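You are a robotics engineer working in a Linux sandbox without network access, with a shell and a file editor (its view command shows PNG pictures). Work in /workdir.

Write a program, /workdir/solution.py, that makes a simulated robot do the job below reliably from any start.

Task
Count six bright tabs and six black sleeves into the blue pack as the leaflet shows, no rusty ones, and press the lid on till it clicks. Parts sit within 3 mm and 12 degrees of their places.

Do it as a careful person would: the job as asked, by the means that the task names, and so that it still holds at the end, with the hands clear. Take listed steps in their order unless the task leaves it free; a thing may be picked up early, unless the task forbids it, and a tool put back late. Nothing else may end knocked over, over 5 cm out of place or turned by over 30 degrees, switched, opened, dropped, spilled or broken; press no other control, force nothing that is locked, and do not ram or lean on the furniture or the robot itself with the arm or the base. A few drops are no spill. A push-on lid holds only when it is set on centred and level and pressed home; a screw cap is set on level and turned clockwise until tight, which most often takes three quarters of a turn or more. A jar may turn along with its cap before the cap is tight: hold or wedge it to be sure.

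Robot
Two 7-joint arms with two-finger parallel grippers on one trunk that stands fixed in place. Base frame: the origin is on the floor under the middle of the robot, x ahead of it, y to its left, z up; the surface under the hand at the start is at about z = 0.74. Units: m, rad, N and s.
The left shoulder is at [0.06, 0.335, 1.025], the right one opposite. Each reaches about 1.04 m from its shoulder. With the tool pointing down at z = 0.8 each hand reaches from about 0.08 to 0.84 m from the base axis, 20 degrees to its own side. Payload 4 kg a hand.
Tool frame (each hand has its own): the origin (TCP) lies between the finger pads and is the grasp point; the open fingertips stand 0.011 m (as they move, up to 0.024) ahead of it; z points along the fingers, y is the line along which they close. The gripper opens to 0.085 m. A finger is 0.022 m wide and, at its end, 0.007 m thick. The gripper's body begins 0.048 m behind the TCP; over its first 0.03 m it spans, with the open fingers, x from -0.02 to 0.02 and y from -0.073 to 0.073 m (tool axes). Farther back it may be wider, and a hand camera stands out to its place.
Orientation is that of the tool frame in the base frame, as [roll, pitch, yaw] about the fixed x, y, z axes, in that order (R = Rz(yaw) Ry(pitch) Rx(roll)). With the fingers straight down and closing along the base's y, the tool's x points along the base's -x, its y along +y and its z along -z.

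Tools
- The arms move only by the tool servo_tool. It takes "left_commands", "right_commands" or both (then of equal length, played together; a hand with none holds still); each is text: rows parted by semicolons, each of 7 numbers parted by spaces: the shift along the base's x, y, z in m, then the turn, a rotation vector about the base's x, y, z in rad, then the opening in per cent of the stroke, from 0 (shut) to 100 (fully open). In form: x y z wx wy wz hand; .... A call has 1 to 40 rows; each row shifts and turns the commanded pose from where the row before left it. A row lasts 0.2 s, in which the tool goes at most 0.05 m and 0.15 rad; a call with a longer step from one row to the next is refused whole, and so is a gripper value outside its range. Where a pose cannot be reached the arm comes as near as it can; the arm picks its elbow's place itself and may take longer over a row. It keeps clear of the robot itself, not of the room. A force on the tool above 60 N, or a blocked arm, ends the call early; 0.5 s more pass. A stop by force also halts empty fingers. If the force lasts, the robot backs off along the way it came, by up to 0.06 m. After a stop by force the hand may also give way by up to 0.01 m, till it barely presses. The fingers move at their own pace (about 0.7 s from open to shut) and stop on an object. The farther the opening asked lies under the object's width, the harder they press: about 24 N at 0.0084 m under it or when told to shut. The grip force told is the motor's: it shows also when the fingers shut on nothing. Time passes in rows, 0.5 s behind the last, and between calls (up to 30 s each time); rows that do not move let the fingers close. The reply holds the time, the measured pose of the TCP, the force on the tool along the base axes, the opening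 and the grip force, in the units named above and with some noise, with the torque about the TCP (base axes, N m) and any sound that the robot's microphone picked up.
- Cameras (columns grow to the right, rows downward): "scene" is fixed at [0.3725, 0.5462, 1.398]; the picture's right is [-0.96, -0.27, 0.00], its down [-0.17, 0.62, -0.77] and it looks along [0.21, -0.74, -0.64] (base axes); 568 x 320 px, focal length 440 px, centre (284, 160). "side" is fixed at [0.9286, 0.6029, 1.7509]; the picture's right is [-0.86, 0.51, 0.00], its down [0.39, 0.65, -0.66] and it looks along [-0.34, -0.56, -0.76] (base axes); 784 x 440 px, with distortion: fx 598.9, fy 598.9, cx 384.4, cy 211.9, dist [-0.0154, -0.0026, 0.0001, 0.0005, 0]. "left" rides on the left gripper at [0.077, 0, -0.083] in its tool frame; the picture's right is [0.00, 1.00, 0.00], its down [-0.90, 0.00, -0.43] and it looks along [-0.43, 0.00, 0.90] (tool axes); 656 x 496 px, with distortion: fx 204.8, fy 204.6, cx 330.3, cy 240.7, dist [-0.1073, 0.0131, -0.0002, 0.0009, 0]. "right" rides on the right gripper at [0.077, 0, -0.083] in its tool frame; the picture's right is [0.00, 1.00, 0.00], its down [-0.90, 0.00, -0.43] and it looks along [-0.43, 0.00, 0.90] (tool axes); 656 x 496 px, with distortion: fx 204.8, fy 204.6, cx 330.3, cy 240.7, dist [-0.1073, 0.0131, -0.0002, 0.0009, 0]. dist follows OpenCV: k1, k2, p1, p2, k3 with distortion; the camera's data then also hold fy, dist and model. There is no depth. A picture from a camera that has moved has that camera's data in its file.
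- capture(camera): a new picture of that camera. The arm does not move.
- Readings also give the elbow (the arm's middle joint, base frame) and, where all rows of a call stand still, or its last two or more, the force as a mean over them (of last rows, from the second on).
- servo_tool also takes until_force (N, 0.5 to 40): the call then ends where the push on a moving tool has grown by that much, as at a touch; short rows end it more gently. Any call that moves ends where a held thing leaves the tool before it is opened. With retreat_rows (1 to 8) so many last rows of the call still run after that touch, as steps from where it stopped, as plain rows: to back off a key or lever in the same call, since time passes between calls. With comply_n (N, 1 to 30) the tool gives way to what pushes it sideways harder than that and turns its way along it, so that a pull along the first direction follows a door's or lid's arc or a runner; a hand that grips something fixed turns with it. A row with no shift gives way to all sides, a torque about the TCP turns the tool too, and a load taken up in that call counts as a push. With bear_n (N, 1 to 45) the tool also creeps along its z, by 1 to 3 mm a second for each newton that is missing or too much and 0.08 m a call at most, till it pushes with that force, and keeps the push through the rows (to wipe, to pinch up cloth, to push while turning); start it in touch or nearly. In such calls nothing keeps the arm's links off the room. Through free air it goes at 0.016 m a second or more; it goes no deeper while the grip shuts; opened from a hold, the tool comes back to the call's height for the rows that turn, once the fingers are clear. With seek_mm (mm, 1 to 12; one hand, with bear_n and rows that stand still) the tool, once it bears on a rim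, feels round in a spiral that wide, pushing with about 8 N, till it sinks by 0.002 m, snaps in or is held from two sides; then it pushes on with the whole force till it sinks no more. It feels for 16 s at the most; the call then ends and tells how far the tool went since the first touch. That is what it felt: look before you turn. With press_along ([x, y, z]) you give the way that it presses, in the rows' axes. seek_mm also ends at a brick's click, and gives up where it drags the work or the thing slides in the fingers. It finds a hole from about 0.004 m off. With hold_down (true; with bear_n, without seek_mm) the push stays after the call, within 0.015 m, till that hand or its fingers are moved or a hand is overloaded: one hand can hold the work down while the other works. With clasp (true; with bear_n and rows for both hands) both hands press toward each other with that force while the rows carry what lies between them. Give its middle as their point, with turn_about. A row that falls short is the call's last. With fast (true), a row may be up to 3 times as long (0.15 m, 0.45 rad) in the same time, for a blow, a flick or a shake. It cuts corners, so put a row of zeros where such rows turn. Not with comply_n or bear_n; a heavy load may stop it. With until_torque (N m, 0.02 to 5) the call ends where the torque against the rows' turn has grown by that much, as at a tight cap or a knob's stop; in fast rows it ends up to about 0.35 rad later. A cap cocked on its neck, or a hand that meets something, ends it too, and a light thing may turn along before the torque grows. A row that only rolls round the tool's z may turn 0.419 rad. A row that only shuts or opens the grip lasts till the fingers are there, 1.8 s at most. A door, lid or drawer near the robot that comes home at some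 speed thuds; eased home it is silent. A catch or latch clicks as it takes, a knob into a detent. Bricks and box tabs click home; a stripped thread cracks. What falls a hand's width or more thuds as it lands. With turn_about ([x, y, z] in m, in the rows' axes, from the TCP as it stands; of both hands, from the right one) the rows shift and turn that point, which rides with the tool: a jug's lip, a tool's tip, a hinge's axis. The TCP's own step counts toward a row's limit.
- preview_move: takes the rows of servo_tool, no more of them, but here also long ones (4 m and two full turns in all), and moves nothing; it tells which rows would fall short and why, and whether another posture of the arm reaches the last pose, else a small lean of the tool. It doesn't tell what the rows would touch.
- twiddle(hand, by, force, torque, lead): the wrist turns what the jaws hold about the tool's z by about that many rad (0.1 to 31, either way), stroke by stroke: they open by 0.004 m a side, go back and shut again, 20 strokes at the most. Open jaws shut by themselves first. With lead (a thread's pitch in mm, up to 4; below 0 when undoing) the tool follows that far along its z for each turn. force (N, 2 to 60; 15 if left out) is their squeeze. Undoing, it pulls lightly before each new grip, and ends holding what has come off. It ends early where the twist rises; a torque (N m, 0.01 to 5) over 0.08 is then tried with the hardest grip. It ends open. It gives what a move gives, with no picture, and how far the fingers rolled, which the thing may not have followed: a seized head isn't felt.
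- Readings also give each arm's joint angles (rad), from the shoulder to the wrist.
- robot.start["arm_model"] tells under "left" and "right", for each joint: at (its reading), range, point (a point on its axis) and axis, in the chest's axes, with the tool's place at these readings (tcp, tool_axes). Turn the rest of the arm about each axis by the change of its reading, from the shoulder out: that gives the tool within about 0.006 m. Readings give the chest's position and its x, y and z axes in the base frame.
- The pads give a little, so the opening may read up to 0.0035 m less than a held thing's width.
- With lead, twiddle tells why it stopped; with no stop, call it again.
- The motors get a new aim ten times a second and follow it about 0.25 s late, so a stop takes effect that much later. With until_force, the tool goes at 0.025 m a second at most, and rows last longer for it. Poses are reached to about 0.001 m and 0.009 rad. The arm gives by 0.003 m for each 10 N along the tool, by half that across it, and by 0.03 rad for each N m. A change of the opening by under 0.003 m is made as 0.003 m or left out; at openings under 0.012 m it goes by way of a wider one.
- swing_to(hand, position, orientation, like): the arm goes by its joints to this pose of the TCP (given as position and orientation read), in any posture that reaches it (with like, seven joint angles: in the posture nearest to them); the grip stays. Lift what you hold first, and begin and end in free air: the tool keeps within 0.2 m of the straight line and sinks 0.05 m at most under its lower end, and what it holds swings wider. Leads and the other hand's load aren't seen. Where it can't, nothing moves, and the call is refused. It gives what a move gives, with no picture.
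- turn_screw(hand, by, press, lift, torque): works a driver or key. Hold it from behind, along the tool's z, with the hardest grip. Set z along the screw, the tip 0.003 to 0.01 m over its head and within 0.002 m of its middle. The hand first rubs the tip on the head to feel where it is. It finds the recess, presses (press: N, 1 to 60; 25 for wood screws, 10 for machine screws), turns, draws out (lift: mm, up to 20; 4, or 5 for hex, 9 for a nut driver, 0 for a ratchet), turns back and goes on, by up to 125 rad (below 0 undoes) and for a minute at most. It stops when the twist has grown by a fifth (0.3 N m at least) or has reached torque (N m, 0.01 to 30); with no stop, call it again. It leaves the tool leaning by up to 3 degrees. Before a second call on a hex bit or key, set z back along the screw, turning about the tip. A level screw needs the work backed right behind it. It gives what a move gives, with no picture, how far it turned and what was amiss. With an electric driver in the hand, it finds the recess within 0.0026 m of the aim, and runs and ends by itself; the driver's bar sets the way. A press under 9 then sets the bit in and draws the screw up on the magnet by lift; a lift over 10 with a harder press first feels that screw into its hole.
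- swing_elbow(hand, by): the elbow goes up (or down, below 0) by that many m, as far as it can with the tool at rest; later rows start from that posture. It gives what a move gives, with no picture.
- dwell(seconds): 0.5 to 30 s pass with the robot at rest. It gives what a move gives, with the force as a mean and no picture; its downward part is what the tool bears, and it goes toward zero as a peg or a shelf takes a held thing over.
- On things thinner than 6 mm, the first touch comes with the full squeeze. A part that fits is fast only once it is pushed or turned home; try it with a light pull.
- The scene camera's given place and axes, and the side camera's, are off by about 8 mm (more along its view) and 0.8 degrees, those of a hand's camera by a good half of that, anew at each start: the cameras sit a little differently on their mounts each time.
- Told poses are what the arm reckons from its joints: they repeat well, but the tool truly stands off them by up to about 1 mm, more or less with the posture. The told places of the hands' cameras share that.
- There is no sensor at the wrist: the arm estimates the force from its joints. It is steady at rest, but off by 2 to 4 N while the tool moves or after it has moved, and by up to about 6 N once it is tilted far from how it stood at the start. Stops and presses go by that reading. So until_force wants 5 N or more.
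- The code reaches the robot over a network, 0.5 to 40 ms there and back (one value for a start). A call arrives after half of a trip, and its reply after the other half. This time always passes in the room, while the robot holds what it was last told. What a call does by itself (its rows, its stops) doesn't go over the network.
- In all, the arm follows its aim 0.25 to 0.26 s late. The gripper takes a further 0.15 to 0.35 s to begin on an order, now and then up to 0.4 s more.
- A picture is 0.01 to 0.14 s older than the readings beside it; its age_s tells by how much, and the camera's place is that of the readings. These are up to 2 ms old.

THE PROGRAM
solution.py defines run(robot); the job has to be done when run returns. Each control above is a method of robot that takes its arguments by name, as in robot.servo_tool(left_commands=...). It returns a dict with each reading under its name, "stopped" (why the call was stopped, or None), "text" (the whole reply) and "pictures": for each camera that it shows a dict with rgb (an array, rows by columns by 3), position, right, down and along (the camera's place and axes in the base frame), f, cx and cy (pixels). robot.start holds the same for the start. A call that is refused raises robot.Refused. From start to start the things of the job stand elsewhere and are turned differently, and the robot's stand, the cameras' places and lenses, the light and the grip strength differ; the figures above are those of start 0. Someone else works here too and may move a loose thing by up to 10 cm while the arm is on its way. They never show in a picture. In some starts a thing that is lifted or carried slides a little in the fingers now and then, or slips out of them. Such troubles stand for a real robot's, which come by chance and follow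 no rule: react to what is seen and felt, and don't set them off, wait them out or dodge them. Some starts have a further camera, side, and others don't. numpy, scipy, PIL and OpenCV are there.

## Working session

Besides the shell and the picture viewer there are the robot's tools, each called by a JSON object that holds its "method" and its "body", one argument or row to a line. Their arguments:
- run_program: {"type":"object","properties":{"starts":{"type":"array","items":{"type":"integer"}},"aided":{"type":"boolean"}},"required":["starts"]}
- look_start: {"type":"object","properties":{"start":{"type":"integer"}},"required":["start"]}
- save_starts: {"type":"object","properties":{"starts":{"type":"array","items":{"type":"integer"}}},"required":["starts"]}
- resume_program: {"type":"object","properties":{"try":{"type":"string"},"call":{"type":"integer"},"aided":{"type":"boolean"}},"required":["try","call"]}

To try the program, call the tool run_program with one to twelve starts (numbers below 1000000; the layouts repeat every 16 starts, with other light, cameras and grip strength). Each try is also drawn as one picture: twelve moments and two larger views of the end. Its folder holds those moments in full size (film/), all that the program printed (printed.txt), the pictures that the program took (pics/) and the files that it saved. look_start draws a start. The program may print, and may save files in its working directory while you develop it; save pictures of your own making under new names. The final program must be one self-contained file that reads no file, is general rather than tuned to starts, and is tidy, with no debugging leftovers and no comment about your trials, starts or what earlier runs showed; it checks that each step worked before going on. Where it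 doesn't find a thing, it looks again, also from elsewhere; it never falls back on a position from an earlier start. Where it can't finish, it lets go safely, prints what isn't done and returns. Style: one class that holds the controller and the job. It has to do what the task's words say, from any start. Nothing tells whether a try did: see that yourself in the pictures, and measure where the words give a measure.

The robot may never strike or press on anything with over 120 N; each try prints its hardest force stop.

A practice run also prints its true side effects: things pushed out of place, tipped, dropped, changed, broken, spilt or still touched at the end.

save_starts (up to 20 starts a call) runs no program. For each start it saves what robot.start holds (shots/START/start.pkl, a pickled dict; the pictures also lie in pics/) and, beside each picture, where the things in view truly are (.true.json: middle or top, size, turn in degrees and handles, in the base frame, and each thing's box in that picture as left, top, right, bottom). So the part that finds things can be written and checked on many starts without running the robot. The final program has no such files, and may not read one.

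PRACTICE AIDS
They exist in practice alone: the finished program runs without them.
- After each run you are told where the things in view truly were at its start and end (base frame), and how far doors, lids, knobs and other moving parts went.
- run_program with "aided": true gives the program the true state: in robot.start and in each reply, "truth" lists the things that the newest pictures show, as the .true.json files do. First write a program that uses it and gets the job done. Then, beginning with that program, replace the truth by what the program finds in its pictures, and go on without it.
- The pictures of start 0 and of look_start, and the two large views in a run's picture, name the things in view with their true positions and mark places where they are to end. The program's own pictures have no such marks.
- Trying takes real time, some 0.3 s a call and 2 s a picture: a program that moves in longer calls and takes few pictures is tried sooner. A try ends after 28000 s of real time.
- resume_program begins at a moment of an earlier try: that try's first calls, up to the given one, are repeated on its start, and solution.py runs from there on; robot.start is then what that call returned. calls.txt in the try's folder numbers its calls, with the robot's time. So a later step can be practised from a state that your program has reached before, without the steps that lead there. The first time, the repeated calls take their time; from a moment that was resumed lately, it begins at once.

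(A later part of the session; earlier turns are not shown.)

```bash
cd /workdir && cat src/3_job.py | sed -n 1,420p
```

```text
# Stops for pictures over a hand's half of the board: distance from the middle, v, z and the wrist's twist.
SURVEY = [(0.0, -0.03, 0.9, 0.15), (0.0, 0.1, 0.9, 0.15), (0.2, 0.1, 0.9, 0.3), (0.2, -0.03, 0.9, 0.3),
          (0.21, -0.045, 0.82, 0.15), (0.135, -0.045, 0.82, 0.15), (0.035, -0.045, 0.82, 0.15)]
BACKWARD_LOOK = [(0.09, -0.03, 0.82, 3.6)]
WIDER_SURVEY = [(0.3, 0.1, 0.88, 1.0), (0.3, -0.05, 0.9, 4.6), (0.25, -0.2, 0.92, 2.4), (0.05, -0.15, 0.92, 3.0),
                (0.08, 0.08, 0.88, 1.8)]

# Offsets along and across the pack at which a part that catches is tried.
FEELING = np.array([(0, 0), (1, 0), (-1, 0), (0, 1), (0, -1), (2, 0), (-2, 0), (0, 2), (0, -2), (1, 1), (-1, -1),
                    (1, -1), (-1, 1), (3, 0), (-3, 0), (4, 0), (-4, 0)]) * 0.0015
WORKING_ROOM, STROKE = 0.07, 0.034
MOST_STEPS, MOST_SETBACKS = 120, 20


class Packer:
    """The controller of both arms, and the job. A step that doesn't work out raises RuntimeError."""

    def __init__(self, robot):
        self.robot, self.state = robot, robot.start
        self.gap = dict.fromkeys(SIDE, OPEN)
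        self.working = None    # the hand that is out over the table
        self.carrying = None   # the plan for the thing that it holds
        self.failed = []       # tool poses that didn't work out
        self.misses = []       # poses of things that the fingers didn't get
        self.sounds, self.last_stroke, self.random = "", np.eye(4), np.random.default_rng(0)
        self.correction, self.camera = {}, {}
        self.board = self.pack = self.lid = self.fallen_tab = self.last_tab = self.first_stock = None
        self.tabs, self.sleeves = [], []
        self.slots, self.pockets = [False] * len(COLUMNS), [False] * len(COLUMNS)
        self.closed = False

    # Moving and sensing

    def tool(self, hand):
        return frame(self.state[hand + "_position"],
                     Rotation.from_euler("xyz", self.state[hand + "_orientation"]).as_rotvec())

    def fail(self, pose, trouble):
        """Gives up a step, noting the tool's pose so that another is preferred next time."""
        self.failed.append(pose)
        raise RuntimeError(trouble)

    def missed(self, thing):
        return sum(distance(thing.pose, miss) < 0.006 for miss in self.misses)

    def play(self, hand, rows, **limits):
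        """Plays rows of shifts and turns; tells why they were stopped, if they were."""
        for first in range(0, len(rows), 40):
            text = ";".join(" ".join(f"{value:.6f}" for value in (*row, 100 * self.gap[hand] / OPEN))
                            for row in rows[first:first + 40])
            self.state = self.robot.servo_tool(**{hand + "_commands": text}, **limits)
            self.sounds += str(self.state.get("heard", ""))
            if self.state["stopped"]:
                break
        return self.state["stopped"]

    def swing(self, hand, pose, joints):
        self.state = self.robot.swing_to(hand=hand, position=pose[:3, 3].tolist(), like=joints.tolist(),
                                         orientation=Rotation.from_matrix(pose[:3, :3]).as_euler("xyz").tolist())

    def elbow_room(self, hand):
        """How far an elbow is from the wall beside the board, once it is known where that is."""
        return ELBOW_U - apply(inverse(self.board), self.state[hand + "_elbow"])[0] if self.correction else np.inf

    def follow(self, hand, poses):
        """Goes along some poses in stretches too short for the elbow to reach the wall, and tucks it in between."""
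        rows, stopped = rows_along(poses), None
        while np.any(rows) and not stopped:
            count = max(np.sum(np.cumsum(np.abs(rows) @ ELBOW_SWING) < self.elbow_room(hand)), 1)
            stopped, rows = self.play(hand, rows[:count]), rows[count:]
            if (room := self.elbow_room(hand)) < 0.06:
                self.swing(hand, self.tool(hand), self.state[hand + "_joint angles"] + (0.09 - room) * ELBOW_IN)
        return stopped

    def move(self, hand, *targets, step=0.035):
        """Goes through some poses, and makes sure of arriving at the last."""
        for _ in range(3):
            stopped = self.follow(hand, route(hand, [self.tool(hand), *targets], step))
            if stopped and self.carrying and not self.holds(hand):
                raise RuntimeError("a part slipped from the fingers")
            if stopped:
                self.fail(targets[-1], f"the {hand} arm was stopped on its way")
            miss = inverse(targets[-1]) @ self.tool(hand)
            if np.linalg.norm(miss[:3, 3]) < 0.003 and np.linalg.norm(turn_of(miss)) < 0.025:
                return
            targets = targets[-1:]
        self.fail(targets[-1], f"the {hand} arm fell short")

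    def travel(self, hand, target, margin=0.0):
        """Goes up, across above everything on the table, and down to a pose; the other arm makes room first."""
        if self.working not in (None, hand):
            self.park(self.working)
        self.working = hand
        level = max([DECK_Z + 0.018] + [top_of(thing) for thing in self.loose_things()]) + 0.05 + margin
        above = [raised(pose, max(level - pose[2, 3], 0)) for pose in (self.tool(hand), target)]
        boxes, fixed = hand_boxes(self.gap[hand]), fixtures(self.board)
        room = [clearance(pose, boxes, fixed) for pose in route(hand, above, 0.035)]
        if min(room) < min(room[0], room[-1], 0):
            above[1:1] = [placed(pose, np.array([0.55, SIDE[hand] * 0.15, 0.9])) for pose in above]
        self.move(hand, *above, target)

    def park(self, hand):
        """Brings an arm to rest in front of its shoulder, with its elbow up; by its joints if rows don't do."""
        rest = flat(*REST * (1, SIDE[hand], 1), SIDE[hand] * np.pi / 2) @ DOWN
        if self.working == hand:
            if not self.attempt(lambda: self.travel(hand, rest)):
                here = self.tool(hand)
                self.follow(hand, route(hand, [here, raised(here, REST[2] - here[2, 3])], 0.02))
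                self.swing(hand, rest, ELBOW_UP)
            self.working = None
        if np.abs(self.state[hand + "_joint angles"] - ELBOW_UP).max() > 0.5:
            self.swing(hand, rest, ELBOW_UP)

    def line_up(self, hand, target):
        """Moves to a pose, then trims the fingertips' place by the arm's smallest steps."""
        self.move(hand, target, step=0.01)
        for _ in range(3):
            miss = np.round(apply(target, (0, 0, 0.035)) - apply(self.tool(hand), (0, 0, 0.035)), 3)[:2]
            if not miss.any():
                break
            self.play(hand, [np.r_[miss, np.zeros(4)], STILL])

    def lower(self, hand, target, beyond=0.0, step=0.0015):
        """Goes straight down to a pose's height, or beyond, till it touches; gives the height that is left."""
        depth = self.tool(hand)[2, 3] - target[2, 3] + beyond
        count = max(int(np.ceil(depth / step)), 1)
        self.play(hand, [(0, 0, -depth / count, 0, 0, 0)] * count + [STILL], until_force=6)
        return self.tool(hand)[2, 3] - target[2, 3]

    def bear(self, hand, rows, force):
        self.play(hand, rows, bear_n=force, press_along=[0, 0, -1])

    def lift(self, hand, height):
        self.move(hand, raised(self.tool(hand), height), step=0.006)

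    def grip(self, hand, gap):
        self.gap[hand] = gap
        self.play(hand, [STILL] * 3)

    def holds(self, hand):
        return self.state[hand + "_grasp_force"] > 3 and self.state[hand + "_finger_gap"] > 0.0004

    def look(self, hand):
        view = make_view(self.robot.capture(camera=hand)["pictures"][hand])
        view.mount = inverse(self.tool(hand)) @ view.told
        view.gap = self.state[hand + "_finger_gap"]
        return self.corrected(hand, view) if hand in self.correction else view

    def corrected(self, hand, view):
        view.pose = view.told @ self.correction[hand]
        hide_fingers(view, view.mount @ self.correction[hand], view.gap)
        return view

    def look_from(self, hand, pose, gap):
        self.gap[hand] = gap
        self.travel(hand, pose)
        return self.look(hand)

    def tour(self, hand, stops):
        side = SIDE[hand]
        poses = [self.board @ flat(-side * u, v, z, np.pi / 2 + side * twist) @ DOWN for u, v, z, twist in stops]
        return [self.look_from(hand, within_reach(hand, pose), OPEN) for pose in poses]

    def look_round(self, pose, stops):
        """Views of a place by the nearer hand, from stops given by height and the wrist's twist."""
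        hand = "left" if pose[1, 3] > 0 else "right"
        u, v, _ = np.minimum(apply(inverse(self.board), pose[:3, 3]), (0.33, 0.1, 1))
        return self.tour(hand, [(-SIDE[hand] * u, v, *stop) for stop in stops])

    def look_down_on(self, thing, preferred):
        """A close view from right above a thing, with the preferred hand if it can; None if neither can."""
        effort, options = self.judge(None, OPEN), []
        for hand, yaw, lean, z in product(SIDE, ALL_ROUND, (-0.2, -0.33), (0.797, 0.812)):
            pose = aimed((0, 0, z), yaw, lean, gap=OPEN)
            pose[:2, 3] += (thing.pose[:3, 3] - apply(pose, self.camera[hand]))[:2]
            options.append((effort(hand, pose) + 2 * (hand != preferred) + 100 * z, hand, pose))
        cost, hand, pose = min(options, key=lambda option: option[0])
        return self.look_from(hand, pose, OPEN) if cost < np.inf else None

    # Finding things

    def find_board(self):
        """Finds the board roughly in the first pictures, else from above with each hand."""
        spots = [spot_board(make_view(picture)) for picture in self.robot.start["pictures"].values()]
        score, self.board = max(spots, key=lambda spot: spot[0])
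        for hand in ("right", "left"):
            self.park(hand)
        for hand, x in product(SIDE, (0.45, 0.6)):
            if score < 0.6:
                above = flat(x, SIDE[hand] * 0.15, 1.0, SIDE[hand] * 0.3) @ DOWN
                spots.append(spot_board(self.look_from(hand, above, OPEN)))
                score, self.board = max(spots, key=lambda spot: spot[0])
        score, self.board = spot_board(self.tour("left", SURVEY[:1])[0])
        if score < 0.4:
            raise RuntimeError("the work board wasn't found")

    def calibrate_camera(self, hand):
        """Finds how a hand's camera sits and where exactly the board is; gives the views taken for that."""
        views = []
        for stops in (SURVEY + BACKWARD_LOOK, WIDER_SURVEY):
            views += self.tour(hand, stops)
            mount = frame(np.mean([view.mount[:3, 3] for view in views], axis=0),
                          np.mean([turn_of(view.mount) for view in views], axis=0))
            result = calibrate(views, mount, views[0].gap)
            if result:
                self.correction[hand], self.board = result
                self.camera[hand] = (mount @ self.correction[hand])[:3, 3]
                self.pack = self.board @ flat(0, PACK_V)
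                return [self.corrected(hand, view) for view in views]
        raise RuntimeError(f"the {hand} camera doesn't make out the work board")

    def take_stock(self):
        """Looks over the whole work place, and again from elsewhere while something is missing."""
        if not self.correction:
            self.find_board()
        hands, views = sorted(SIDE, key=lambda hand: hand != self.working), []
        for hand in hands:
            views += self.tour(hand, SURVEY) if hand in self.correction else self.calibrate_camera(hand)
        told, views = views, registered(views, self.board)
        if np.mean([0 < distance(view.pose, other.pose) < 0.004 for view, other in zip(views, told)]) < 0.4:
            self.correction, self.first_stock, self.last_tab = {}, None, None
            raise RuntimeError("the work board isn't where it was")
        self.lid, sleeves = None, self.sleeves
        for hand in (*reversed(hands), None):
            self.look_for_lid(views)
            self.count(views)
            found = [self.lid, self.list_sleeves(views, sleeves), self.list_tabs(views)]
            if all(found) or not hand:
                break
            views += registered(self.tour(hand, WIDER_SURVEY), self.board)
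        if not self.first_stock:
            self.first_stock = SimpleNamespace(views=views, things=deepcopy(self.loose_things()))

    def count(self, views):
        """Strikes from the tally the packed parts that some views show to be missing, unless the lid may hide them."""
        if not self.filled() or self.lid and clearance(self.lid.pose, own_box(self.lid), self.packed_things()) > 0.02:
            for column in range(len(COLUMNS)):
                self.slots[column] &= shows_tab(views, self.seat(column, SLOT_V, TAB_HALF)) is not False
                self.pockets[column] &= shows_sleeve(views, self.seat(column, POCKET_V, SLEEVE_HALF)) is not False

    def list_tabs(self, views):
        """Finds the tabs that aren't packed, doubting those that the fingers missed; tells whether there are enough.

        A lost tab that doesn't show is sought where the last one was picked up.
        """
        self.tabs, self.fallen_tab = [tab for tab in find_tabs(views, self.board) if self.missed(tab) < 2], None
        missing = self.slots.count(False) - sum(not tab.rusty for tab in self.tabs)
        if missing <= 0 or not self.last_tab:
            return missing <= 0
        empty = [self.seat(column, SLOT_V, TAB_HALF) for column, full in enumerate(self.slots) if not full]
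        seats = [seat for seat in empty if shows_tab(views, seat)]
        fallen = find_fallen_tabs(views, self.first_stock, self.board, self.loose_things(), seats)
        fallen.append(SimpleNamespace(pose=self.last_tab.pose, half=TAB_HALF, share=0.25))
        likeliest = max(fallen, key=lambda tab: tab.share / (1 + self.missed(tab) ** 2))
        if any(likeliest.pose is seat for seat in seats):
            self.slots[self.column_of(likeliest.pose)] = True
            return self.list_tabs(views)
        self.fallen_tab, likeliest.seen_flat = likeliest, False
        return likeliest.share > 0.3

    def list_sleeves(self, views, earlier):
        """Finds the sleeves that aren't packed; tells whether there are enough."""
        self.sleeves = []
        for sleeve in find_sleeves([without_things(view, self.packed_things()) for view in views], self.board):
            column = self.column_of(sleeve.pose)
            if upright(sleeve) and distance(sleeve.pose, self.seat(column, POCKET_V, SLEEVE_HALF)) < 0.003:
                self.pockets[column] = True
                continue
            self.sleeves.append(sleeve)
            sleeve.awkward = not upright(sleeve)
            same = [other for other in earlier if not upright(other) and distance(other.pose, sleeve.pose) < 0.11]
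            if same and not upright(sleeve):
                sleeve.pose = facing(sleeve.pose, same[0].pose[:3, 2])
        return len(self.sleeves) >= self.pockets.count(False)

    def look_for_lid(self, views):
        """Looks closely at the places where the lid may be, till it is found; adds to the views."""
        for guess in guess_lid(views, self.board) + [self.lid_seat()]:
            if not self.lid:
                close = self.look_round(guess, [(0.86, 0.4), (0.84, 1.6)])
                self.lid = find_lid(close, guess, self.board)
                views += registered(close, self.board)

    def find_pack(self, view):
        """Corrects the pack's pose, which has some play in its nest, from a close view."""
        seen = sight(without_things(view, self.packed_things()), self.pack, PACK_EDGES)
        if seen is None:
            self.fail(self.tool(self.working), "the pack isn't seen in its nest")
        self.pack = raised(seen, -seen[2, 3])

    def refit(self, sleeve, view):
        """Corrects a sleeve's place from a close view; gives the sleeve as that view alone shows it."""
        if upright(sleeve):
            seen = fit_standing([view], self.board, sleeve.pose[:3, 3])
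        else:
            seen = fit_lying([view], sleeve.pose)
        if seen.share < 0.5 or distance(seen.pose, sleeve.pose) > 0.009:
            self.fail(self.tool(self.working), "a sleeve isn't where it was")
        position = np.r_[seen.pose[:2, 3], sleeve.pose[2, 3]]
        sleeve.pose = placed(sleeve.pose if upright(sleeve) else seen.pose, position)
        return seen

    # Planning

    def filled(self):
        return all(self.slots + self.pockets)

    def seat(self, column, v, half):
        return self.pack @ flat(COLUMNS[column], v, PACK_SEAT_Z + half[2])

    def lid_seat(self):
        return self.pack @ flat(0, 0, LID_SEAT_Z + LID_HALF[2])

    def column_of(self, pose):
        return np.argmin(np.abs(np.subtract(COLUMNS, (inverse(self.pack) @ pose)[0, 3])))

    def next_seat(self, thing, row, v):
        """The empty place of a row for a thing, both ways round: on the thing's side, from the middle outward."""
        side = np.sign((inverse(self.pack) @ thing.pose)[0, 3])
        empty = sorted(np.flatnonzero(np.logical_not(row)), key=lambda i: (COLUMNS[i] * side < 0, abs(COLUMNS[i])))
        seats = [self.seat(column, v, thing.half) for column in empty]
        free = [seat for seat in seats if clearance(seat, own_box(thing), self.loose_things(but=thing)) > 0]
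        return turned(free[:1], 2)

    def packed_things(self):
        return [SimpleNamespace(pose=self.seat(column, v, half), half=half)
                for row, v, half in ((self.slots, SLOT_V, TAB_HALF), (self.pockets, POCKET_V, SLEEVE_HALF))
                for column in np.flatnonzero(row)]

    def loose_things(self, but=None):
        things = *self.packed_things(), *self.tabs, *self.sleeves, self.lid, self.fallen_tab
        return [thing for thing in things if thing and thing is not but]

    def free_spots(self, thing, z, rows=(-0.15, -0.195, -0.24)):
        """Poses at a height, in front of the board unless rows of v are given, where a thing has room."""
        spots = [self.board @ flat(u, v, z) for u in np.arange(-4, 5) * 0.05 for v in rows]
        for other in self.loose_things(but=thing):
            room = WORKING_ROOM if other is self.fallen_tab else 0.03
            spots = [spot for spot in spots if clearance(spot, own_box(thing), [other]) > room]
        return [spot for spot in spots
                if all(strain(hand, spot @ aimed((0, 0, 0), -np.pi / 2)) < np.inf for hand in SIDE)]

    def lid_spots(self):
        return turned(self.free_spots(self.lid, TABLE_Z + LID_HALF[2], (-0.175, -0.22)), 2)

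    def judge(self, thing, gap):
        """A function that rates a hand's pose at work on a thing: infinite if out of reach or in collision."""
        boxes, fixed, loose = hand_boxes(gap), fixtures(self.board), self.loose_things(but=thing)

        def effort(hand, pose):
            awkward = strain(hand, pose)
            if awkward == np.inf or clearance(pose, boxes, fixed) < 0.0005:
                return np.inf
            room = clearance(pose, boxes, loose)
            lean = np.linalg.norm(pose[:2, 2]) + 2 * abs(pose[2, 1])
            failures = sum(distance(pose, other) < 0.05 and np.abs(pose - other).max() < 0.14 for other in self.failed)
            if room < 0.0015 or failures > 2:
                return np.inf
            return awkward + 3 * lean + 5 * np.exp(-room / 0.003) + failures ** 2

        return effort

    def plan(self, thing, ways_to_hold, goals):
        """The easiest hand and hold for taking a thing to one of some goals; None if there is no way."""
        holds, gap = ways_to_hold
        effort, best = self.judge(thing, gap), None
        picks = [(effort(hand, thing.pose @ hold) + 0.2 * (hand != self.working)
                  + np.linalg.norm(apply(hold, (0, 0, tip_depth(gap)))) / thing.half.max(), hand, hold)
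                 for hand in SIDE for hold in holds]
        for first, hand, hold in sorted(picks, key=lambda pick: pick[0]):
            if first >= (best.first + 0.5 if best else np.inf):
                break
            for goal in goals:
                turn = abs(split(hand, goal @ hold)[6] - split(hand, thing.pose @ hold)[6])
                cost = first + effort(hand, goal @ hold) + 0.15 * turn
                if cost < (best.cost if best else np.inf):
                    best = SimpleNamespace(thing=thing, hand=hand, hold=hold, gap=gap, goal=goal,
                                           first=first, cost=cost)
        return best

    def easiest(self, ways):
        return min(filter(None, ways), key=lambda way: way.cost + 2 * (way.hand != self.working), default=None)

    def plan_aside(self, thing):
        """A way to take the lid or a sleeve to a free spot, a lying sleeve so that it stands or can be stood up."""
        if thing is self.lid:
            return self.plan(thing, ANY_LID_GRASPS, self.lid_spots())
        standing = turned(self.free_spots(thing, TABLE_Z + SLEEVE_HALF[2]), 12)
        way = self.plan(thing, STANDING_GRASPS if upright(thing) else RAISING_GRASPS, standing)
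        if way or upright(thing):
            return way
        holds, gap = RAISING_GRASPS
        effort = self.judge(thing, gap)
        rated = [(min(effort(hand, spot @ LYING @ hold) for hand in SIDE for hold in holds), spot @ LYING)
                 for spot in turned(self.free_spots(thing, TABLE_Z + SLEEVE_HALF[1]), 12)]
        lying = [spot for _, spot in ranked(rated)[:12]]
        return self.plan(thing, LYING_GRASPS, lying) or self.plan(thing, WIDE_GRASPS, lying)

    def plan_tipping(self, tab):
        """A way to pinch a tab that stands on edge or leans, and to tip it over near the board's front edge."""
        closing = tab.pose[:3, 1 if abs(tab.pose[2, 1]) < 0.75 else 0]
        level = inverse(tab.pose) @ flat(*tab.pose[:3, 3], np.arctan2(-closing[0], closing[1]))
        holds = [level @ hold for hold in grasps(np.arange(-4, 6) * 0.0015, [0], shifts=np.arange(-3, 4) * 0.004)]
        spots = self.free_spots(tab, BOARD_Z + top_of(tab) - tab.pose[2, 3] + 0.007, [-0.085])
        tipped = [spot @ flat(0, 0, 0, np.pi / 2) @ frame(turn=(roll, 0, 0)) @ inverse(level)
                  for spot in turned(spots, 2) for roll in (-0.35, 0.35)]
        ways = (self.plan(tab, ([hold for hold in holds if bite(hold) > share], 0.018), tipped)
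                for share in (0.55, 0.3, 0.1))
        return next(filter(None, ways), None)

    def handy_overhangs(self, tab):
        """The poses over an edge from which a flat tab could be packed, with their costs, the easiest first."""
        holds, gap = OVERHANG_GRASPS
        effort, seats = self.judge(tab, gap), self.next_seat(tab, self.slots, SLOT_V)
        packing = [(hand, hold, min((effort(hand, seat @ hold) for seat in seats), default=np.inf))
                   for hand in SIDE for hold in holds[::2]]
        return ranked((min(effort(hand, goal @ hold) + cost for hand, hold, cost in packing)
                       + 30 * distance(goal, tab.pose) + abs(yaw_of(goal @ inverse(tab.pose))), goal)
```

```bash
cd /workdir && cat src/3_job.py | sed -n 420,900p
```

```text
                       + 30 * distance(goal, tab.pose) + abs(yaw_of(goal @ inverse(tab.pose))), goal)
                      for goal in overhangs(self.board, tab))

    def plan_slide(self, tab):
        """A way to slide a flat tab to an edge, by a point where it is turned; None if no sampled one is free.

        The fingers turn farther than the tab has to, since it slips under them.
        """
        holds, gap = SLIDING_HOLDS
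        effort, things = self.judge(tab, gap), fixtures(self.board) + self.loose_things(but=tab)

        def free(hand, hold, pose):
            lying = pose @ inverse(hold)
            return (floor_height(apply(inverse(self.board) @ lying, 0.0015 * CORNERS)).min() > lying[2, 3] - 0.001
                    and clearance(lying, own_box(tab), things) > -0.0015 and effort(hand, pose) < np.inf)

        starts = [(hand, hold) for hand in SIDE for hold in holds if effort(hand, tab.pose @ hold) < np.inf]
        ends, random, ways = self.handy_overhangs(tab), self.random, []
        for _ in range(4000 if starts and ends else 0):
            hand, hold = starts[random.integers(len(starts))]
            cost, goal = ends[int(len(ends) * random.random() ** 3)]
            turning = tab.pose[:3, 3] + self.board[:3, :2] @ random.normal(0, (0.03, 0.1)) * random.random() ** 2
            swung = flat(0, 0, 0, np.clip(1.4 * yaw_of(goal @ inverse(tab.pose)), -3, 3)) @ tab.pose
            stops = turning, apply(goal, (0, 0, -0.004)), goal[:3, 3]
            corners = [tab.pose @ hold, placed(tab.pose, turning) @ hold] + [placed(swung, p) @ hold for p in stops]
            short_way = abs(split(hand, corners[-1])[6] - split(hand, corners[0])[6]) < np.pi
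            if len(ways) < 60 and short_way and all(free(hand, hold, corner) for corner in corners[1:]):
                poses = route(hand, corners, 0.004)
                if all(free(hand, hold, pose) for pose in poses[2:]):
                    off_middle = np.hypot(*hold[::2, 3])
                    cost += max(effort(hand, pose) for pose in poses) + 0.05 * len(poses) + 300 * off_middle
                    ways.append(SimpleNamespace(thing=tab, hand=hand, poses=poses, cost=cost))
        return self.easiest(ways)

    def plan_clearing(self, tab):
        """A straight way to slide a tab off what it leans on or, once it is down, by a lane beside the pack."""
        gap, start = SLIDING_HOLDS[1], apply(inverse(self.board), np.r_[tab.pose[:2, 3], top_of(tab) + 0.0005])
        effort, lane = self.judge(tab, gap), np.copysign(LANE_U, start[0])
        if tab.seen_flat and start[2] < FENCE_Z:
            shifts = [(lane, v, start[2]) - start for v in (-0.08, max(start[1], 0.02))]
        else:
            shifts = [0.026 * flat(0, 0, 0, yaw)[:3, 0] for yaw in ALL_ROUND]
        ways = []
        for shift, aside, hand, yaw in product(shifts, (0, -0.003, 0.003), SIDE, ALL_ROUND[::6]):
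            ends = [self.board @ aimed(start + way, yaw) for way in (0.003 * unit(shift) + (0, aside, 0), shift)]
            poses = route(hand, ends, 0.004)
            cost = max(effort(hand, pose) for pose in (*poses, raised(ends[1], BOARD_Z + 0.001 - start[2])))
            if cost < np.inf and np.linalg.norm(shift) > 0.008:
                cost += 300 * (shift[1] + 2 * abs(aside))
                ways.append(SimpleNamespace(thing=tab, hand=hand, poses=poses, cost=cost))
        return self.easiest(ways)

    # Handling

    def hover(self, way, height):
        """Brings the open hand above a thing, in the planned hold, and looks."""
        return self.look_from(way.hand, raised(way.thing.pose @ way.hold, height), way.gap)

    def approach(self, hand, target, gap):
        """Lines the hand up just above a pose, with its fingers at an opening."""
        self.gap[hand] = gap
        if hand != self.working or np.abs(target - self.tool(hand)).max() > 0.05:
            self.travel(hand, raised(target, 0.03))
        if abs(self.state[hand + "_finger_gap"] - gap) > 0.002:
            self.grip(hand, gap)
        self.line_up(hand, raised(target, 0.02))

    def pick(self, way):
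        hand, target = way.hand, way.thing.pose @ way.hold
        self.approach(hand, target, way.gap)
        blocked = self.lower(hand, target, step=0.003) > 0.002
        if not blocked:
            self.carrying = way
            self.grip(hand, max(2 * way.thing.half[1] - 0.008, 0))
        if blocked or not self.holds(hand):
            self.misses.append(way.thing.pose)
            self.fail(target, "the fingers met something on their way down" if blocked else "the fingers found nothing")

    def pick_sleeve(self, way):
        before = raised(way.thing.pose @ way.hold @ frame((0, 0, -0.025)), 0.015)
        self.refit(way.thing, self.look_from(way.hand, before, way.gap + 0.015))
        self.pick(way)

    def pick_lid(self, way):
        if self.lid.level:
            seen = find_lid([self.hover(way, height) for height in (0.07, 0.035)], self.lid.pose, self.board)
            if not seen or distance(seen.pose, self.lid.pose) > 0.008:
                self.fail(self.tool(way.hand), "the lid isn't where it was")
            self.lid.pose = seen.pose
        self.pick(way)

    def release(self):
        way, self.carrying = self.carrying, None
        self.grip(way.hand, max(way.gap, 0.014))
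        self.lift(way.hand, 0.035)

    def set_down(self, way):
        """Carries the held thing to a free spot; the longer it is, the more its height there may be off."""
        target, play = way.goal @ way.hold, 0.08 * way.thing.half.max()
        self.lift(way.hand, 0.02)
        self.travel(way.hand, raised(target, 0.025), margin=4 * play)
        if self.lower(way.hand, target, beyond=play, step=0.002) > 0.005 + play:
            self.fail(target, "something is in the way at the free spot")
        self.release()
        way.thing.pose, way.thing.awkward, way.thing.level = way.goal, way.goal[2, 2] < 0.5, True

    def insert(self, way, depth, beyond):
        """Carries the held thing to the pack and lowers it into its place, feeling for that if it catches."""
        hand, place = way.hand, inverse(self.pack) @ way.goal
        self.lift(hand, 0.02)
        self.travel(hand, raised(way.goal @ way.hold, depth + 0.02))
        if way.thing is not self.lid and self.tool(hand)[2, 2] < -0.7:
            self.find_pack(self.look(hand))
        for offset in FEELING:
            target = self.pack @ flat(*offset) @ place @ way.hold
            self.line_up(hand, raised(target, depth + 0.008))
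            if not self.holds(hand):
                raise RuntimeError("a part slipped from the fingers")
            if self.lower(hand, target, beyond) < depth - 0.0033:
                self.release()
                return
            self.lift(hand, 0.008)
        self.fail(target, "a part doesn't go into its place")

    def pack_part(self, way, row):
        """Puts the held tab or sleeve into the pack, and looks whether it stands there."""
        self.insert(way, DECK_Z - PACK_SEAT_Z, beyond=0.003)
        column = self.column_of(way.goal)
        shows, v = (shows_tab, SLOT_V) if row is self.slots else (shows_sleeve, POCKET_V)
        view, = self.tour(way.hand, [(-SIDE[way.hand] * COLUMNS[column], PACK_V + v - 0.018, 0.82, 0.15)])
        self.find_pack(view)
        row[column] = bool(shows([view], self.seat(column, v, way.thing.half)))
        if not row[column]:
            raise RuntimeError("a part isn't seen in its place")
        self.count([view])

    def move_aside(self, things):
        """Takes the first of some sleeves or lids that can be reached to a free spot; tells whether one could."""
        way = next(filter(None, map(self.plan_aside, things)), None)
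        if way:
            if way.thing is self.lid:
                self.pick_lid(way)
            else:
                self.pick_sleeve(way)
            self.set_down(way)
        return bool(way)

    def make_room(self, things, trouble):
        """Moves the nearest sleeve or the lid, else a packed sleeve, away from things that the hands can't get at."""
        def near(others):
            rooms = [(clearance(other.pose, own_box(other), things), other) for other in others
                     if other and all(other is not thing for thing in things)]
            return [other for room, other in ranked(rooms) if room < WORKING_ROOM]

        if self.move_aside(near([*self.sleeves, self.lid])):
            return
        for sleeve in near(thing for thing in self.packed_things() if thing.half is SLEEVE_HALF)[:1]:
            self.pockets[self.column_of(sleeve.pose)] = False
            self.sleeves.append(sleeve)
            if self.move_aside([sleeve]):
                return
        raise RuntimeError(trouble)

    def slide(self, way):
        """Drags a tab one stroke along its way under the shut fingertips; it follows them only in part."""
        hand, start, tab = way.hand, way.poses[0], way.thing
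        stroke = list(takewhile(lambda pose: distance(pose, start) < STROKE, way.poses))
        if distance(start, self.last_stroke) < 0.002 and np.abs(start - self.last_stroke).max() < 0.08:
            self.failed.append(start)
        self.last_stroke = start
        self.approach(hand, start, 0)
        if self.lower(hand, start, beyond=0.001) > (0.001 if tab.seen_flat else 0.003):
            self.fail(start, "the fingers met something on their way down")
        self.bear(hand, [STILL] * 4 + rows_along(stroke), 4.5)
        gone = (self.tool(hand) - start)[:2, 3]
        self.lift(hand, 0.035)
        if np.linalg.norm((stroke[-1] - start)[:2, 3] - gone) > 0.006:
            self.fail(start, "the fingers caught on something")
        tab.pose = flat(*0.6 * gone) @ tab.pose

    def let_go(self):
        """Puts back what the working hand holds, lifts it clear and brings it to rest."""
        way = self.carrying
        if way and self.holds(way.hand):
            origin = way.thing.pose @ way.hold
            if distance(origin, self.tool(way.hand)) > 0.005:
                self.travel(way.hand, raised(origin, 0.03))
                self.line_up(way.hand, raised(origin, 0.02))
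                self.lower(way.hand, origin)
        if way:
            self.release()
        if self.working:
            self.park(self.working)

    # The job

    def pack_tab(self):
        bright = [tab for tab in self.tabs if not tab.rusty]
        way = self.easiest(self.plan(tab, TAB_GRASPS, self.next_seat(tab, self.slots, SLOT_V)) for tab in bright)
        if not way:
            self.make_room([self.fallen_tab] if self.fallen_tab else bright, "no bright tab was found within reach")
            return
        tab = way.thing
        board = sight(self.hover(way, 0.025), self.board, RACK_EDGES)
        if board is None:
            self.fail(self.tool(way.hand), "the rack isn't where it was")
        tab.pose = board @ inverse(self.board) @ tab.pose
        self.pick(way)
        self.tabs, self.last_tab = [other for other in self.tabs if other is not tab], tab
        self.pack_part(way, self.slots)

    def rescue_tab(self):
        """Takes a fallen tab one step on: to lie flat, to overhang an edge, into the pack; tells whether it could."""
        tab = self.fallen_tab
        views = registered(self.look_round(tab.pose, [(0.82, twist) for twist in (0.15, 1.2, 2.3, 3.4)]), self.board)
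        if seen := find_flat_tab(views, self.board, tab.pose, 0.016 if tab.seen_flat else 0.006):
            if seen.rusty:
                self.misses.append(tab.pose)
                raise RuntimeError("the tab that lies loose is a rusty one")
            tab.pose, tab.seen_flat = seen.pose, True
            if way := self.plan(tab, OVERHANG_GRASPS, self.next_seat(tab, self.slots, SLOT_V)):
                self.pick(way)
                self.fallen_tab, self.last_tab = None, tab
                self.pack_part(way, self.slots)
            elif way := self.plan_slide(tab) or self.plan_clearing(tab):
                self.slide(way)
        elif tab.seen_flat:
            raise RuntimeError("the fallen tab isn't where it was")
        elif way := self.plan_tipping(tab):
            self.pick(way)
            self.set_down(way)
            self.take_stock()
        elif way := self.plan_clearing(tab):
            self.slide(way)
            self.take_stock()
        return bool(way)

    def pack_sleeve(self):
        """Packs a standing sleeve whose oval is plain from above; else fetches an awkward one to a free spot.

        Sleeves that have fallen onto the pack come first, while there is still room for the fingers.
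        """
        def way_in(sleeve):
            return self.plan(sleeve, SLEEVE_GRASPS, self.next_seat(sleeve, self.pockets, POCKET_V))

        sleeves = self.sleeves[:self.pockets.count(False)]
        sleeves = [sleeve for sleeve in sleeves
                   if within(apply(inverse(self.pack), sleeve.pose[:3, 3]), (0, 0), DECK_HALF, 0.01)] or sleeves
        way = self.easiest(way_in(sleeve) for sleeve in sleeves if not sleeve.awkward)
        if not way:
            if not self.move_aside(sorted(sleeves, key=upright, reverse=True)):
                self.make_room(sleeves, "no sleeve was found within reach")
            return
        sleeve = way.thing
        view = self.look_down_on(sleeve, way.hand)
        seen = view and self.refit(sleeve, view)
        if seen:
            sleeve.pose = seen.pose
        way = seen and seen.share > 0.88 and way_in(sleeve)
        if not way:
            sleeve.awkward = True
            return
        self.pick_sleeve(way)
        if self.state[way.hand + "_finger_gap"] > 2 * SLEEVE_HALF[1] + 0.00095:
            raise RuntimeError("a sleeve isn't held across its narrow side")
        self.sleeves = [other for other in self.sleeves if other is not sleeve]
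        self.pack_part(way, self.pockets)

    def put_lid_on(self):
        """Sets the lid on and presses it home; first turns it over or takes it to a free spot, if that is needed."""
        if not self.lid:
            raise RuntimeError("the lid wasn't found")
        way = self.lid.level and self.plan(self.lid, LID_GRASPS, turned([self.lid_seat()], 2))
        if way and self.feels_lid_top(way):
            place = inverse(self.pack) @ way.goal
            self.find_pack(self.look_from(way.hand, raised(way.goal @ way.hold, 0.03), way.gap))
            way.goal = self.pack @ place
            self.pick_lid(way)
            self.sounds = ""
            self.insert(way, DECK_Z - LID_SEAT_Z, beyond=-0.003)
            self.lid.pose = self.lid_seat()
            self.press_lid(way.hand)
        elif not (way and self.turn_lid_over()) and not self.move_aside([self.lid]):
            self.make_room([self.lid], "the lid is out of reach")

    def feels_lid_top(self, way):
        """Tells by a touch with shut fingers whether the lid lies the right way up."""
        inside = self.lid.pose @ way.hold @ frame((0, 0, -0.012))
        self.approach(way.hand, raised(inside, 0.008), 0)
        met = self.lower(way.hand, inside, step=0.002) > LID_HALF[2] / 3
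        self.lift(way.hand, 0.03)
        return met

    def turn_lid_over(self):
        """Stands the lid on one end, so far past upright that it tips onto its rim; tells whether it could."""
        goals = [spot @ TIPPING @ flat(0, 0, 0, yaw) for spot in self.lid_spots() for yaw in (0, np.pi)]
        if way := self.plan(self.lid, LID_END_GRASPS, goals):
            self.pick_lid(way)
            self.move(way.hand, raised(self.tool(way.hand), 0.19), raised(way.goal @ way.hold, 0.09))
            self.set_down(way)
            self.take_stock()
        return bool(way)

    def press_lid(self, hand):
        """Presses on the lid's middle with shut fingers till it clicks; if it doesn't, eases it off the nest's rim."""
        self.grip(hand, 0)
        top = within_reach(hand, self.lid_seat() @ aimed(UP * LID_HALF[2], np.pi / 2 * (1 + SIDE[hand])))
        for nudge in (0, -0.001, 0.001):
            self.move(hand, raised(top, 0.012))
            if self.lower(hand, top, beyond=0.004) > 0.005:
                raise RuntimeError("the lid sits too high to be pressed")
            if nudge:
                self.bear(hand, [np.r_[nudge * self.pack[:3, 1], 0, 0, 0]] * 3, 5)
            for force in (15, 30, 45):
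                self.bear(hand, [STILL] * 10, force)
                self.closed = "snap" in self.sounds or "click" in self.sounds
                if self.closed:
                    break
            self.lift(hand, 0.03)
            if self.closed:
                return
        raise RuntimeError("the lid didn't click")

    def step(self):
        if self.fallen_tab and self.rescue_tab():
            return
        if not all(self.slots):
            self.pack_tab()
        elif not all(self.pockets):
            self.pack_sleeve()
        else:
            self.put_lid_on()

    def attempt(self, *actions):
        """Does some actions in turn; tells whether they all worked out."""
        try:
            for action in actions:
                action()
        except (RuntimeError, ValueError, LookupError, cv2.error, self.robot.Refused) as trouble:
            print(f"Setback: {trouble}.")
            return False
        return True

    def work(self):
        """Packs step by step; after a setback it lets go and takes stock again."""
        worked, setbacks = False, 0
        for _ in range(MOST_STEPS):
            worked = self.attempt(self.step) if worked else self.attempt(self.let_go, self.take_stock)
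            setbacks += not worked
            if self.closed or setbacks > MOST_SETBACKS:
                break
        if not any(self.attempt(self.let_go) for _ in range(3)):
            print("Not done: the hands aren't clear.")
        if self.closed:
            print("Done: six tabs and six sleeves are packed, and the lid clicked.")
        else:
            print(f"Not done: {self.slots.count(False)} tabs and {self.pockets.count(False)} sleeves are missing "
                  "from the pack, and the lid isn't pressed on.")


def run(robot):
    Packer(robot).work()
```

```bash
cd /workdir && cat src/2_reach.py; cat dev/exp13.py; cat dev/build.sh; cat dev/main.py; cat dev/embed.py
```

```text
def aimed(tips, yaw, lean=0.0, roll=0.0, gap=0.01):
    """The tool's pose with its fingertips at a point; at yaw 0 the camera is on the side of -x.

    The fingers lean toward the camera's side by lean, and about the tool's x by roll.
    """
    attitude = frame(turn=(0, lean, 0)) @ frame(turn=(roll, 0, 0))
    return flat(*tips, yaw) @ attitude @ DOWN @ frame((0, 0, -tip_depth(gap)))


def wrist_from_shoulder(hand, pose):
    return apply(pose, (0, 0, -HAND_LENGTH)) - SHOULDER * (1, SIDE[hand], 1)


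def split(hand, pose):
    """A tool pose as position, tilt from straight down, and yaw counted the way that the wrist can turn."""
    tilt = unit(np.cross(-UP, pose[:3, 2])) * np.arccos(np.clip(-pose[2, 2], -1, 1))
    wrist = wrist_from_shoulder(hand, pose)
    middle = np.arctan2(wrist[1], wrist[0]) + SIDE[hand] * MID_TWIST
    return np.r_[pose[:3, 3], tilt, middle + wrap(yaw_of(frame(turn=-tilt) @ pose @ DOWN) - middle)]


def route(hand, corners, step):
    """Poses from the first of some corners through the others, no more than a row apart."""
    poses = [corners[0]]
    for start, end in zip(corners, corners[1:]):
        first, last = split(hand, start), split(hand, end)
        way = last - first
        count = np.ceil(max(np.linalg.norm(way[:3]) / step, (np.linalg.norm(way[3:6]) + abs(way[6])) / 0.14))
        for p in np.linspace(first, last, int(count) + 1)[1:]:
            poses.append(frame(p[:3], p[3:6]) @ flat(0, 0, 0, p[6]) @ DOWN)
    return poses


def rows_along(poses):
    """The shifts and turns that lead from each pose to the next, and a last row to come to rest."""
    return [np.r_[(b - a)[:3, 3], turn_of(b @ inverse(a))] for a, b in zip(poses, poses[1:])] + [STILL]


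def strain(hand, pose):
    """How awkward a tool pose is for an arm with its elbow up; infinite where it is out of reach."""
    wrist = wrist_from_shoulder(hand, pose)
    reach, inward = np.linalg.norm(wrist), -SIDE[hand] * wrist[1]
    from_other_hand = np.hypot(wrist[0] + SHOULDER[0] - REST[0], inward - SHOULDER[1] - REST[1])
    if not 0.3 < reach < 0.72 or wrist[0] < max(0.12, inward / 2) or from_other_hand < 0.18:
        return np.inf
    elbow_axis = unit(np.cross(UP, wrist))
    dip = np.arccos((FOREARM ** 2 + reach ** 2 - UPPER_ARM ** 2) / (2 * FOREARM * reach))
    forearm = apply(frame(turn=elbow_axis * dip), wrist / reach)
    wrist_axis, bend = unit(np.cross(forearm, pose[:3, 2])), np.arccos(forearm @ pose[:3, 2])
    if wrist_axis @ elbow_axis < -0.1:
        wrist_axis, bend = -wrist_axis, -bend
    twist = wrap(SIDE[hand] * np.arctan2(-wrist_axis @ pose[:3, 0], wrist_axis @ pose[:3, 1]) - MID_TWIST)
    if not -1.3 < bend < 1.85 or abs(twist) > 2.7:
        return np.inf
    wrist_strain = ((bend - 1.1) / 0.75) ** 4 if bend > 0.35 else 4 - 2 * wrist_axis @ elbow_axis
    return (reach / 0.72) ** 12 + (twist / 2.5) ** 4 + wrist_strain + 1 - wrist_axis @ elbow_axis


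def within_reach(hand, pose):
    """The pose with the fingers leaning away from the shoulder as far as it takes to reach it."""
    outward = unit(np.cross(-UP, wrist_from_shoulder(hand, pose)))
    poses = [frame(pose[:3, 3], outward * lean) @ frame(turn=turn_of(pose)) for lean in np.arange(0, 0.8, 0.03)]
    return next((p for p in poses if np.linalg.norm(wrist_from_shoulder(hand, p)) < 0.712), poses[-1])


def hand_boxes(gap):
    """The middles and half sizes of boxes round the fingers, the gripper and its camera, in the tool's frame.

    Between the fingers, nothing else may stand where they are to close on a small part.
    """
    tip = tip_depth(gap)
    boxes = [((0, 0, -0.068), (0.02, 0.073, 0.02)), ((0, 0, -0.21), (0.048, 0.048, 0.13)),
             ((0.07, 0, -0.1), (0.033, 0.025, 0.026))]
    if gap < 0.04:
        boxes.append(((0, 0, tip - 0.019), (0.01, gap / 2, 0.018)))
    for s in (-1, 1):
        boxes += [((0, s * (gap / 2 + 0.004), tip - 0.019), (0.011, 0.004, 0.019)),
                  ((0, s * (gap / 2 + 0.011), tip - 0.025), (0.011, 0.004, 0.015)),
                  ((0, s * (gap / 2 + 0.018), tip - 0.055), (0.018, 0.018, 0.017))]
    return np.moveaxis(np.array(boxes), 1, 0)


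def own_box(thing):
    return np.zeros((1, 3)), thing.half[None]


def top_of(thing):
    return thing.pose[2, 3] + np.abs(thing.pose[2, :3]) @ thing.half


def clearance(pose, boxes, things):
    """The narrowest gap between some boxes that ride with a pose and any of the things."""
    if not things:
        return np.inf
    middles, halves = boxes
    local, sizes = inverse(pose) @ np.array([t.pose for t in things]), np.array([t.half for t in things])
    axes, apart = local[:, :3, :3], local[:, :3, 3] - middles[:, None]
    along_own = np.abs(apart) - halves[:, None] - np.einsum("mij,mj->mi", np.abs(axes), sizes)
    along_theirs = np.abs(np.einsum("nmi,mij->nmj", apart, axes)) - np.einsum("ni,mij->nmj", halves, np.abs(axes))
    return np.maximum(along_own.max(axis=-1), (along_theirs - sizes).max(axis=-1)).min()


def fixtures(board):
    """Boxes for the table, the board and its fittings, the leaflet and the wall, higher up with room for the elbow."""
    blocks = TOPS + [((0, 0), (1, 1), TABLE_Z), ((WALL_U + 0.1, 0), (0.12, 1), 2)]
    boxes = [(flat(*middle), (*half, top)) for middle, half, top in blocks] + [
        (frame((0, LEAFLET_V, TABLE_Z), (-0.58, 0, 0)) @ frame((0, 0.02, 0.16)), (0.25, 0.02, 0.17)),
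        (flat(WALL_U + 0.1, 0, 1.4), (0.165, 1, 0.5))]
    return [SimpleNamespace(pose=board @ pose, half=half) for pose, half in boxes]


def grasps(heights, leans, yaws=(0, np.pi), shifts=(0,), rolls=(0,), gap=0.01):
    """Tool poses about an upright thing's middle, with the lowest corner of the pads at the given heights."""
    return [flat(0, 0, 0, yaw) @ aimed((shift, 0, height + PAD_HALF * abs(np.sin(lean))), 0, lean, roll, gap)
            for height, lean, yaw, shift, roll in product(heights, leans, yaws, shifts, rolls)]


def low_grasps(yaws, leans, shifts, rolls=(0,), depth=0.003):
    """Tool poses in a lying thing's frame, with the lowest corner of the pads at a depth under its middle."""
    return [inverse(LYING) @ flat(0, 0, 0, yaw) @ aimed((shift, 0, 0.017 * abs(roll) - depth), 0, lean, roll)
            @ frame((np.sign(lean) * PAD_HALF, 0, 0))
            for yaw, lean, shift, roll in product(yaws, leans, shifts, rolls)
            if lean == 0 or shift * np.sign(lean) > -0.008]


def bite(hold):
    """The share of a tab that lies between the pads in a hold."""
    points = apply(inverse(hold), TAB_FACE)
    return np.mean((np.abs(points[:, 0]) < PAD_HALF) & (points[:, 2] < tip_depth(0.01) - 0.001))


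def turned(poses, count):
    """Each pose at so many headings."""
    return [placed(flat(0, 0, 0, 2 * np.pi * i / count) @ pose, pose[:3, 3]) for pose in poses for i in range(count)]


def ranked(rated):
    """Those pairs of a cost and a choice that are possible, the cheapest first."""
    return sorted((pair for pair in rated if pair[0] < np.inf), key=lambda pair: pair[0])


def overhangs(board, tab):
    """Poses round the top on which a tab lies, in which its window's end stands out over the edge."""
    place = apply(inverse(board), tab.pose[:3, 3])
    return [board @ flat(*point, np.arctan2(*(outside - point)[1::-1])) @ flat(-0.0025, 0, TAB_HALF[1]) @ LYING
            for centre, half, z in TOPS if within(place, centre, half) and z == floor_height(place)
            for point, _, outside in rectangle(centre, z, half, [round(side / 0.002) for side in half])]


# Ways to take hold of things: the tool's poses in the thing's frame, and the opening with which it comes.
ALL_ROUND = np.arange(24) * np.pi / 12
TAB_GRASPS = grasps([0.001, 0.006], np.arange(-5, 6) * 0.1), 0.008
OVERHANG_GRASPS = (low_grasps([0], [1.0], (0.0095, 0.011), depth=0.005)
                   + low_grasps([np.pi], [-0.57], (-0.0162, -0.0177), depth=0.007)), 0.016
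SLIDING_HOLDS = [frame((across, 0, along)) @ hold for across in (0, -0.005, 0.005) for along in (0, -0.008, 0.008)
                 for hold in low_grasps(ALL_ROUND[::6], [0], [0], depth=-0.001)], 0.005
SLEEVE_GRASPS = (grasps([0.0025, 0.0045], [0], shifts=(0, -0.005, 0.005))
                 + grasps([0.002], [-0.2, -0.1, 0.1, 0.2])), 0.015
STANDING_GRASPS = (grasps([-0.005, 0.0, 0.004], [0], ALL_ROUND, (0, -0.006, 0.006))
                   + grasps([-0.007, -0.001, 0.003], np.arange(-5, 0) * 0.15, ALL_ROUND)), 0.018
RAISING_GRASPS = low_grasps([0], (0.95, 1.05), [0.0055]), 0.018
LYING_GRASPS = low_grasps((0, np.pi), np.arange(-5, 3) * 0.15, np.arange(-2, 3) * 0.005, (0, -0.1, 0.1)), 0.018
WIDE_GRASPS = low_grasps(ALL_ROUND, np.arange(-3, 1) * 0.2, np.arange(-2, 3) * 0.005), 0.032
LID_GRASPS = grasps([-0.004], np.arange(-2, 3) * 0.1, gap=2 * LID_HALF[1]), 0.072
ANY_LID_GRASPS = grasps([-0.002, 0.004], np.arange(-4, 5) * 0.12, shifts=(0, -0.025, 0.025),
                        rolls=np.arange(-3, 4) * 0.08, gap=2 * LID_HALF[1]), 0.072
LID_END_GRASPS = grasps([-0.008], [0.9, 1.0, 1.1], shifts=[0.052], gap=2 * LID_HALF[1]), 0.08


def run(robot):
    c = resumed(robot); h = c.working = HAND; c.gap[h] = .072
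    def show(tag):
        s = c.state; T = []
        for cam in (h, 'scene'): T += c.robot.capture(camera=cam).get('truth') or []
        pk = next(t for t in T if 'blue' in t['name'])
        S = sorted({(round(t['centre'][1], 3), round((t['yaw'] - pk['yaw'] + 90) % 180 - 90)) for t in T if 'sleeve' in t['name']})
        print(tag, s[h + '_position'], s[h + '_force'], s.get('heard', ''), pk['centre'], [y for _, y in S], [t['centre'] for t in T if 'lid' in t['name']][:1])
    c.grip(h, 0); show('start')
    top = within_reach(h, c.lid_seat() @ aimed(UP * LID_HALF[2], np.pi / 2 * (1 + SIDE[h])))
    c.move(h, raised(top, .012)); c.lower(h, top, beyond=.004); show('touch')
    for F in (15, 30, 45):
        c.bear(h, [STILL] * 10, F); show(F)
        if 'snap' in c.sounds: break
    c.lift(h, .03); show('lift')
HAND = 'left'
#!/bin/sh
# usage: build.sh [dev files...]   (no args: final)
cd /workdir
if [ $# -eq 0 ]; then cat src/[1-9]*.py > solution.py; else cat src/[1-9]*.py dev/wrap.py "$@" > solution.py; fi
python3 -c "import runpy; runpy.run_path(\"solution.py\"); print(\"build ok\")"


def _fmt(c, t):
    if not t: return 'None'
    P = inverse(c.board) @ t.pose; up = P[2, 2] > .9
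    if not up: P = P @ inverse(LYING)
    return f"({P[0,3]*1000:.1f},{P[1,3]*1000:.1f},{P[2,3]*1000:.1f},y{np.degrees(yaw_of(P)):.0f}{'' if up else ' L%.2f' % P[2,2]} s{getattr(t,'share',0):.2f})"
def _truth(c, key, near=None):
    T = [t for t in (c.robot.truth or []) if key in t['name'] and (near is None or np.linalg.norm(t['centre'] - near) < .02 and 'board' not in t['name'] and 'blue' not in t['name'])]
    return ' '.join('(%.1f,%.1f,%.0f,y%.0f,t%d)' % (*(apply(inverse(c.board), t['centre']) * 1000), t['yaw'] - np.degrees(yaw_of(c.board)), t['tilt']) for t in T)
def _trace(name):
    f = getattr(Packer, name)
    def g(c, *a, **k):
        LOG('>', name, *[f'{x.hand} cost{x.cost:.1f} lean{np.degrees(np.arccos(-.99999*(x.thing.pose@x.hold)[2,2])):.0f}/{np.degrees(np.arccos(-.99999*(x.goal@x.hold)[2,2])):.0f} {_fmt(c, x.thing)}' if hasattr(x, 'hold')
                         else f'{x.hand} n{len(x.poses)} yaw{np.degrees(yaw_of(inverse(c.board) @ x.poses[0])):.0f} from {(apply(inverse(c.board), x.poses[0][:3, 3])[:2] * 1000).round()} to {(apply(inverse(c.board), x.poses[-1][:3, 3])[:2] * 1000).round()}' if hasattr(x, 'poses') else _fmt(c, x) if hasattr(x, 'half') else x for x in a if not isinstance(x, (list, np.ndarray, float)) and not hasattr(x, 'grey')])
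        try: out = f(c, *a, **k)
        except RuntimeError as e:
            if name in ('step', 'take_stock', 'let_go'): LOG('!!', name, e)
            raise
        finally:
            if name in ('step', 'take_stock'):
                _pk.dump({k: v for k, v in vars(c).items() if k not in ('robot', 'state', 'first_stock')}, open(f'state_{c.robot.n}.pkl', 'wb'))
        if name == 'take_stock':
            LOG('= stock', ''.join('R' if t.rusty else 'b' for t in c.tabs), ''.join(str(int(x)) for x in c.slots + c.pockets), *[_fmt(c, s) for s in c.sleeves], 'lid', _fmt(c, c.lid), 'fallen', _fmt(c, c.fallen_tab))
        if name == 'refit': LOG('= refit', _fmt(c, out), _truth(c, 'sleeve', out.pose[:3, 3]))
        if name == 'pick_lid': LOG('= lid', _fmt(c, c.lid), _truth(c, 'lid'))
        if name == 'pack_part': LOG('= packed', _truth(c, '', a[0].goal[:3, 3]))
        return out
    setattr(Packer, name, g)
for _n in 'step take_stock tour look_down_on look_for_lid refit pick pick_lid set_down insert pack_part make_room slide let_go rescue_tab press_lid park turn_lid_over feels_lid_top'.split(): _trace(_n)
_lower = Packer.lower
def _low(c, *a, **k):
    out = _lower(c, *a, **k); LOG('= left %.1f' % (out * 1000)); return out
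Packer.lower = _low
_fft = find_flat_tab
def find_flat_tab(view, board, near, play):
    out = _fft(view, board, near, play); LOG('= flat', _fmt(_C[0], out), _truth(_C[0], "tab", near[:3, 3])); return out
_C = []
_init = Packer.__init__
def _ini(c, r): _init(c, r); _C[:] = [c]
Packer.__init__ = _ini
def run(robot):
    c = Packer(Rec(robot)); t0 = _time.process_time()
    c.work()
    print('cpu', round(_time.process_time() - t0))
# usage: embed.py run_dir [state n] -> dev/st.py with resumed(robot)
import sys,glob,pickle,base64,zlib
fs=sorted(glob.glob(sys.argv[1]+'/state_*.pkl'),key=lambda f:int(f.split('_')[-1][:-4]))
f=sys.argv[1]+'/state_%s.pkl'%sys.argv[2] if sys.argv[2:] else fs[-1]
open('dev/st.py','w').write('''

def resumed(robot):
    import base64, zlib
    c = Packer(Rec(robot)); vars(c).update(_pk.loads(zlib.decompress(base64.b64decode(%r)))); return c
'''%base64.b64encode(zlib.compress(open(f,'rb').read())))
print(f)
```

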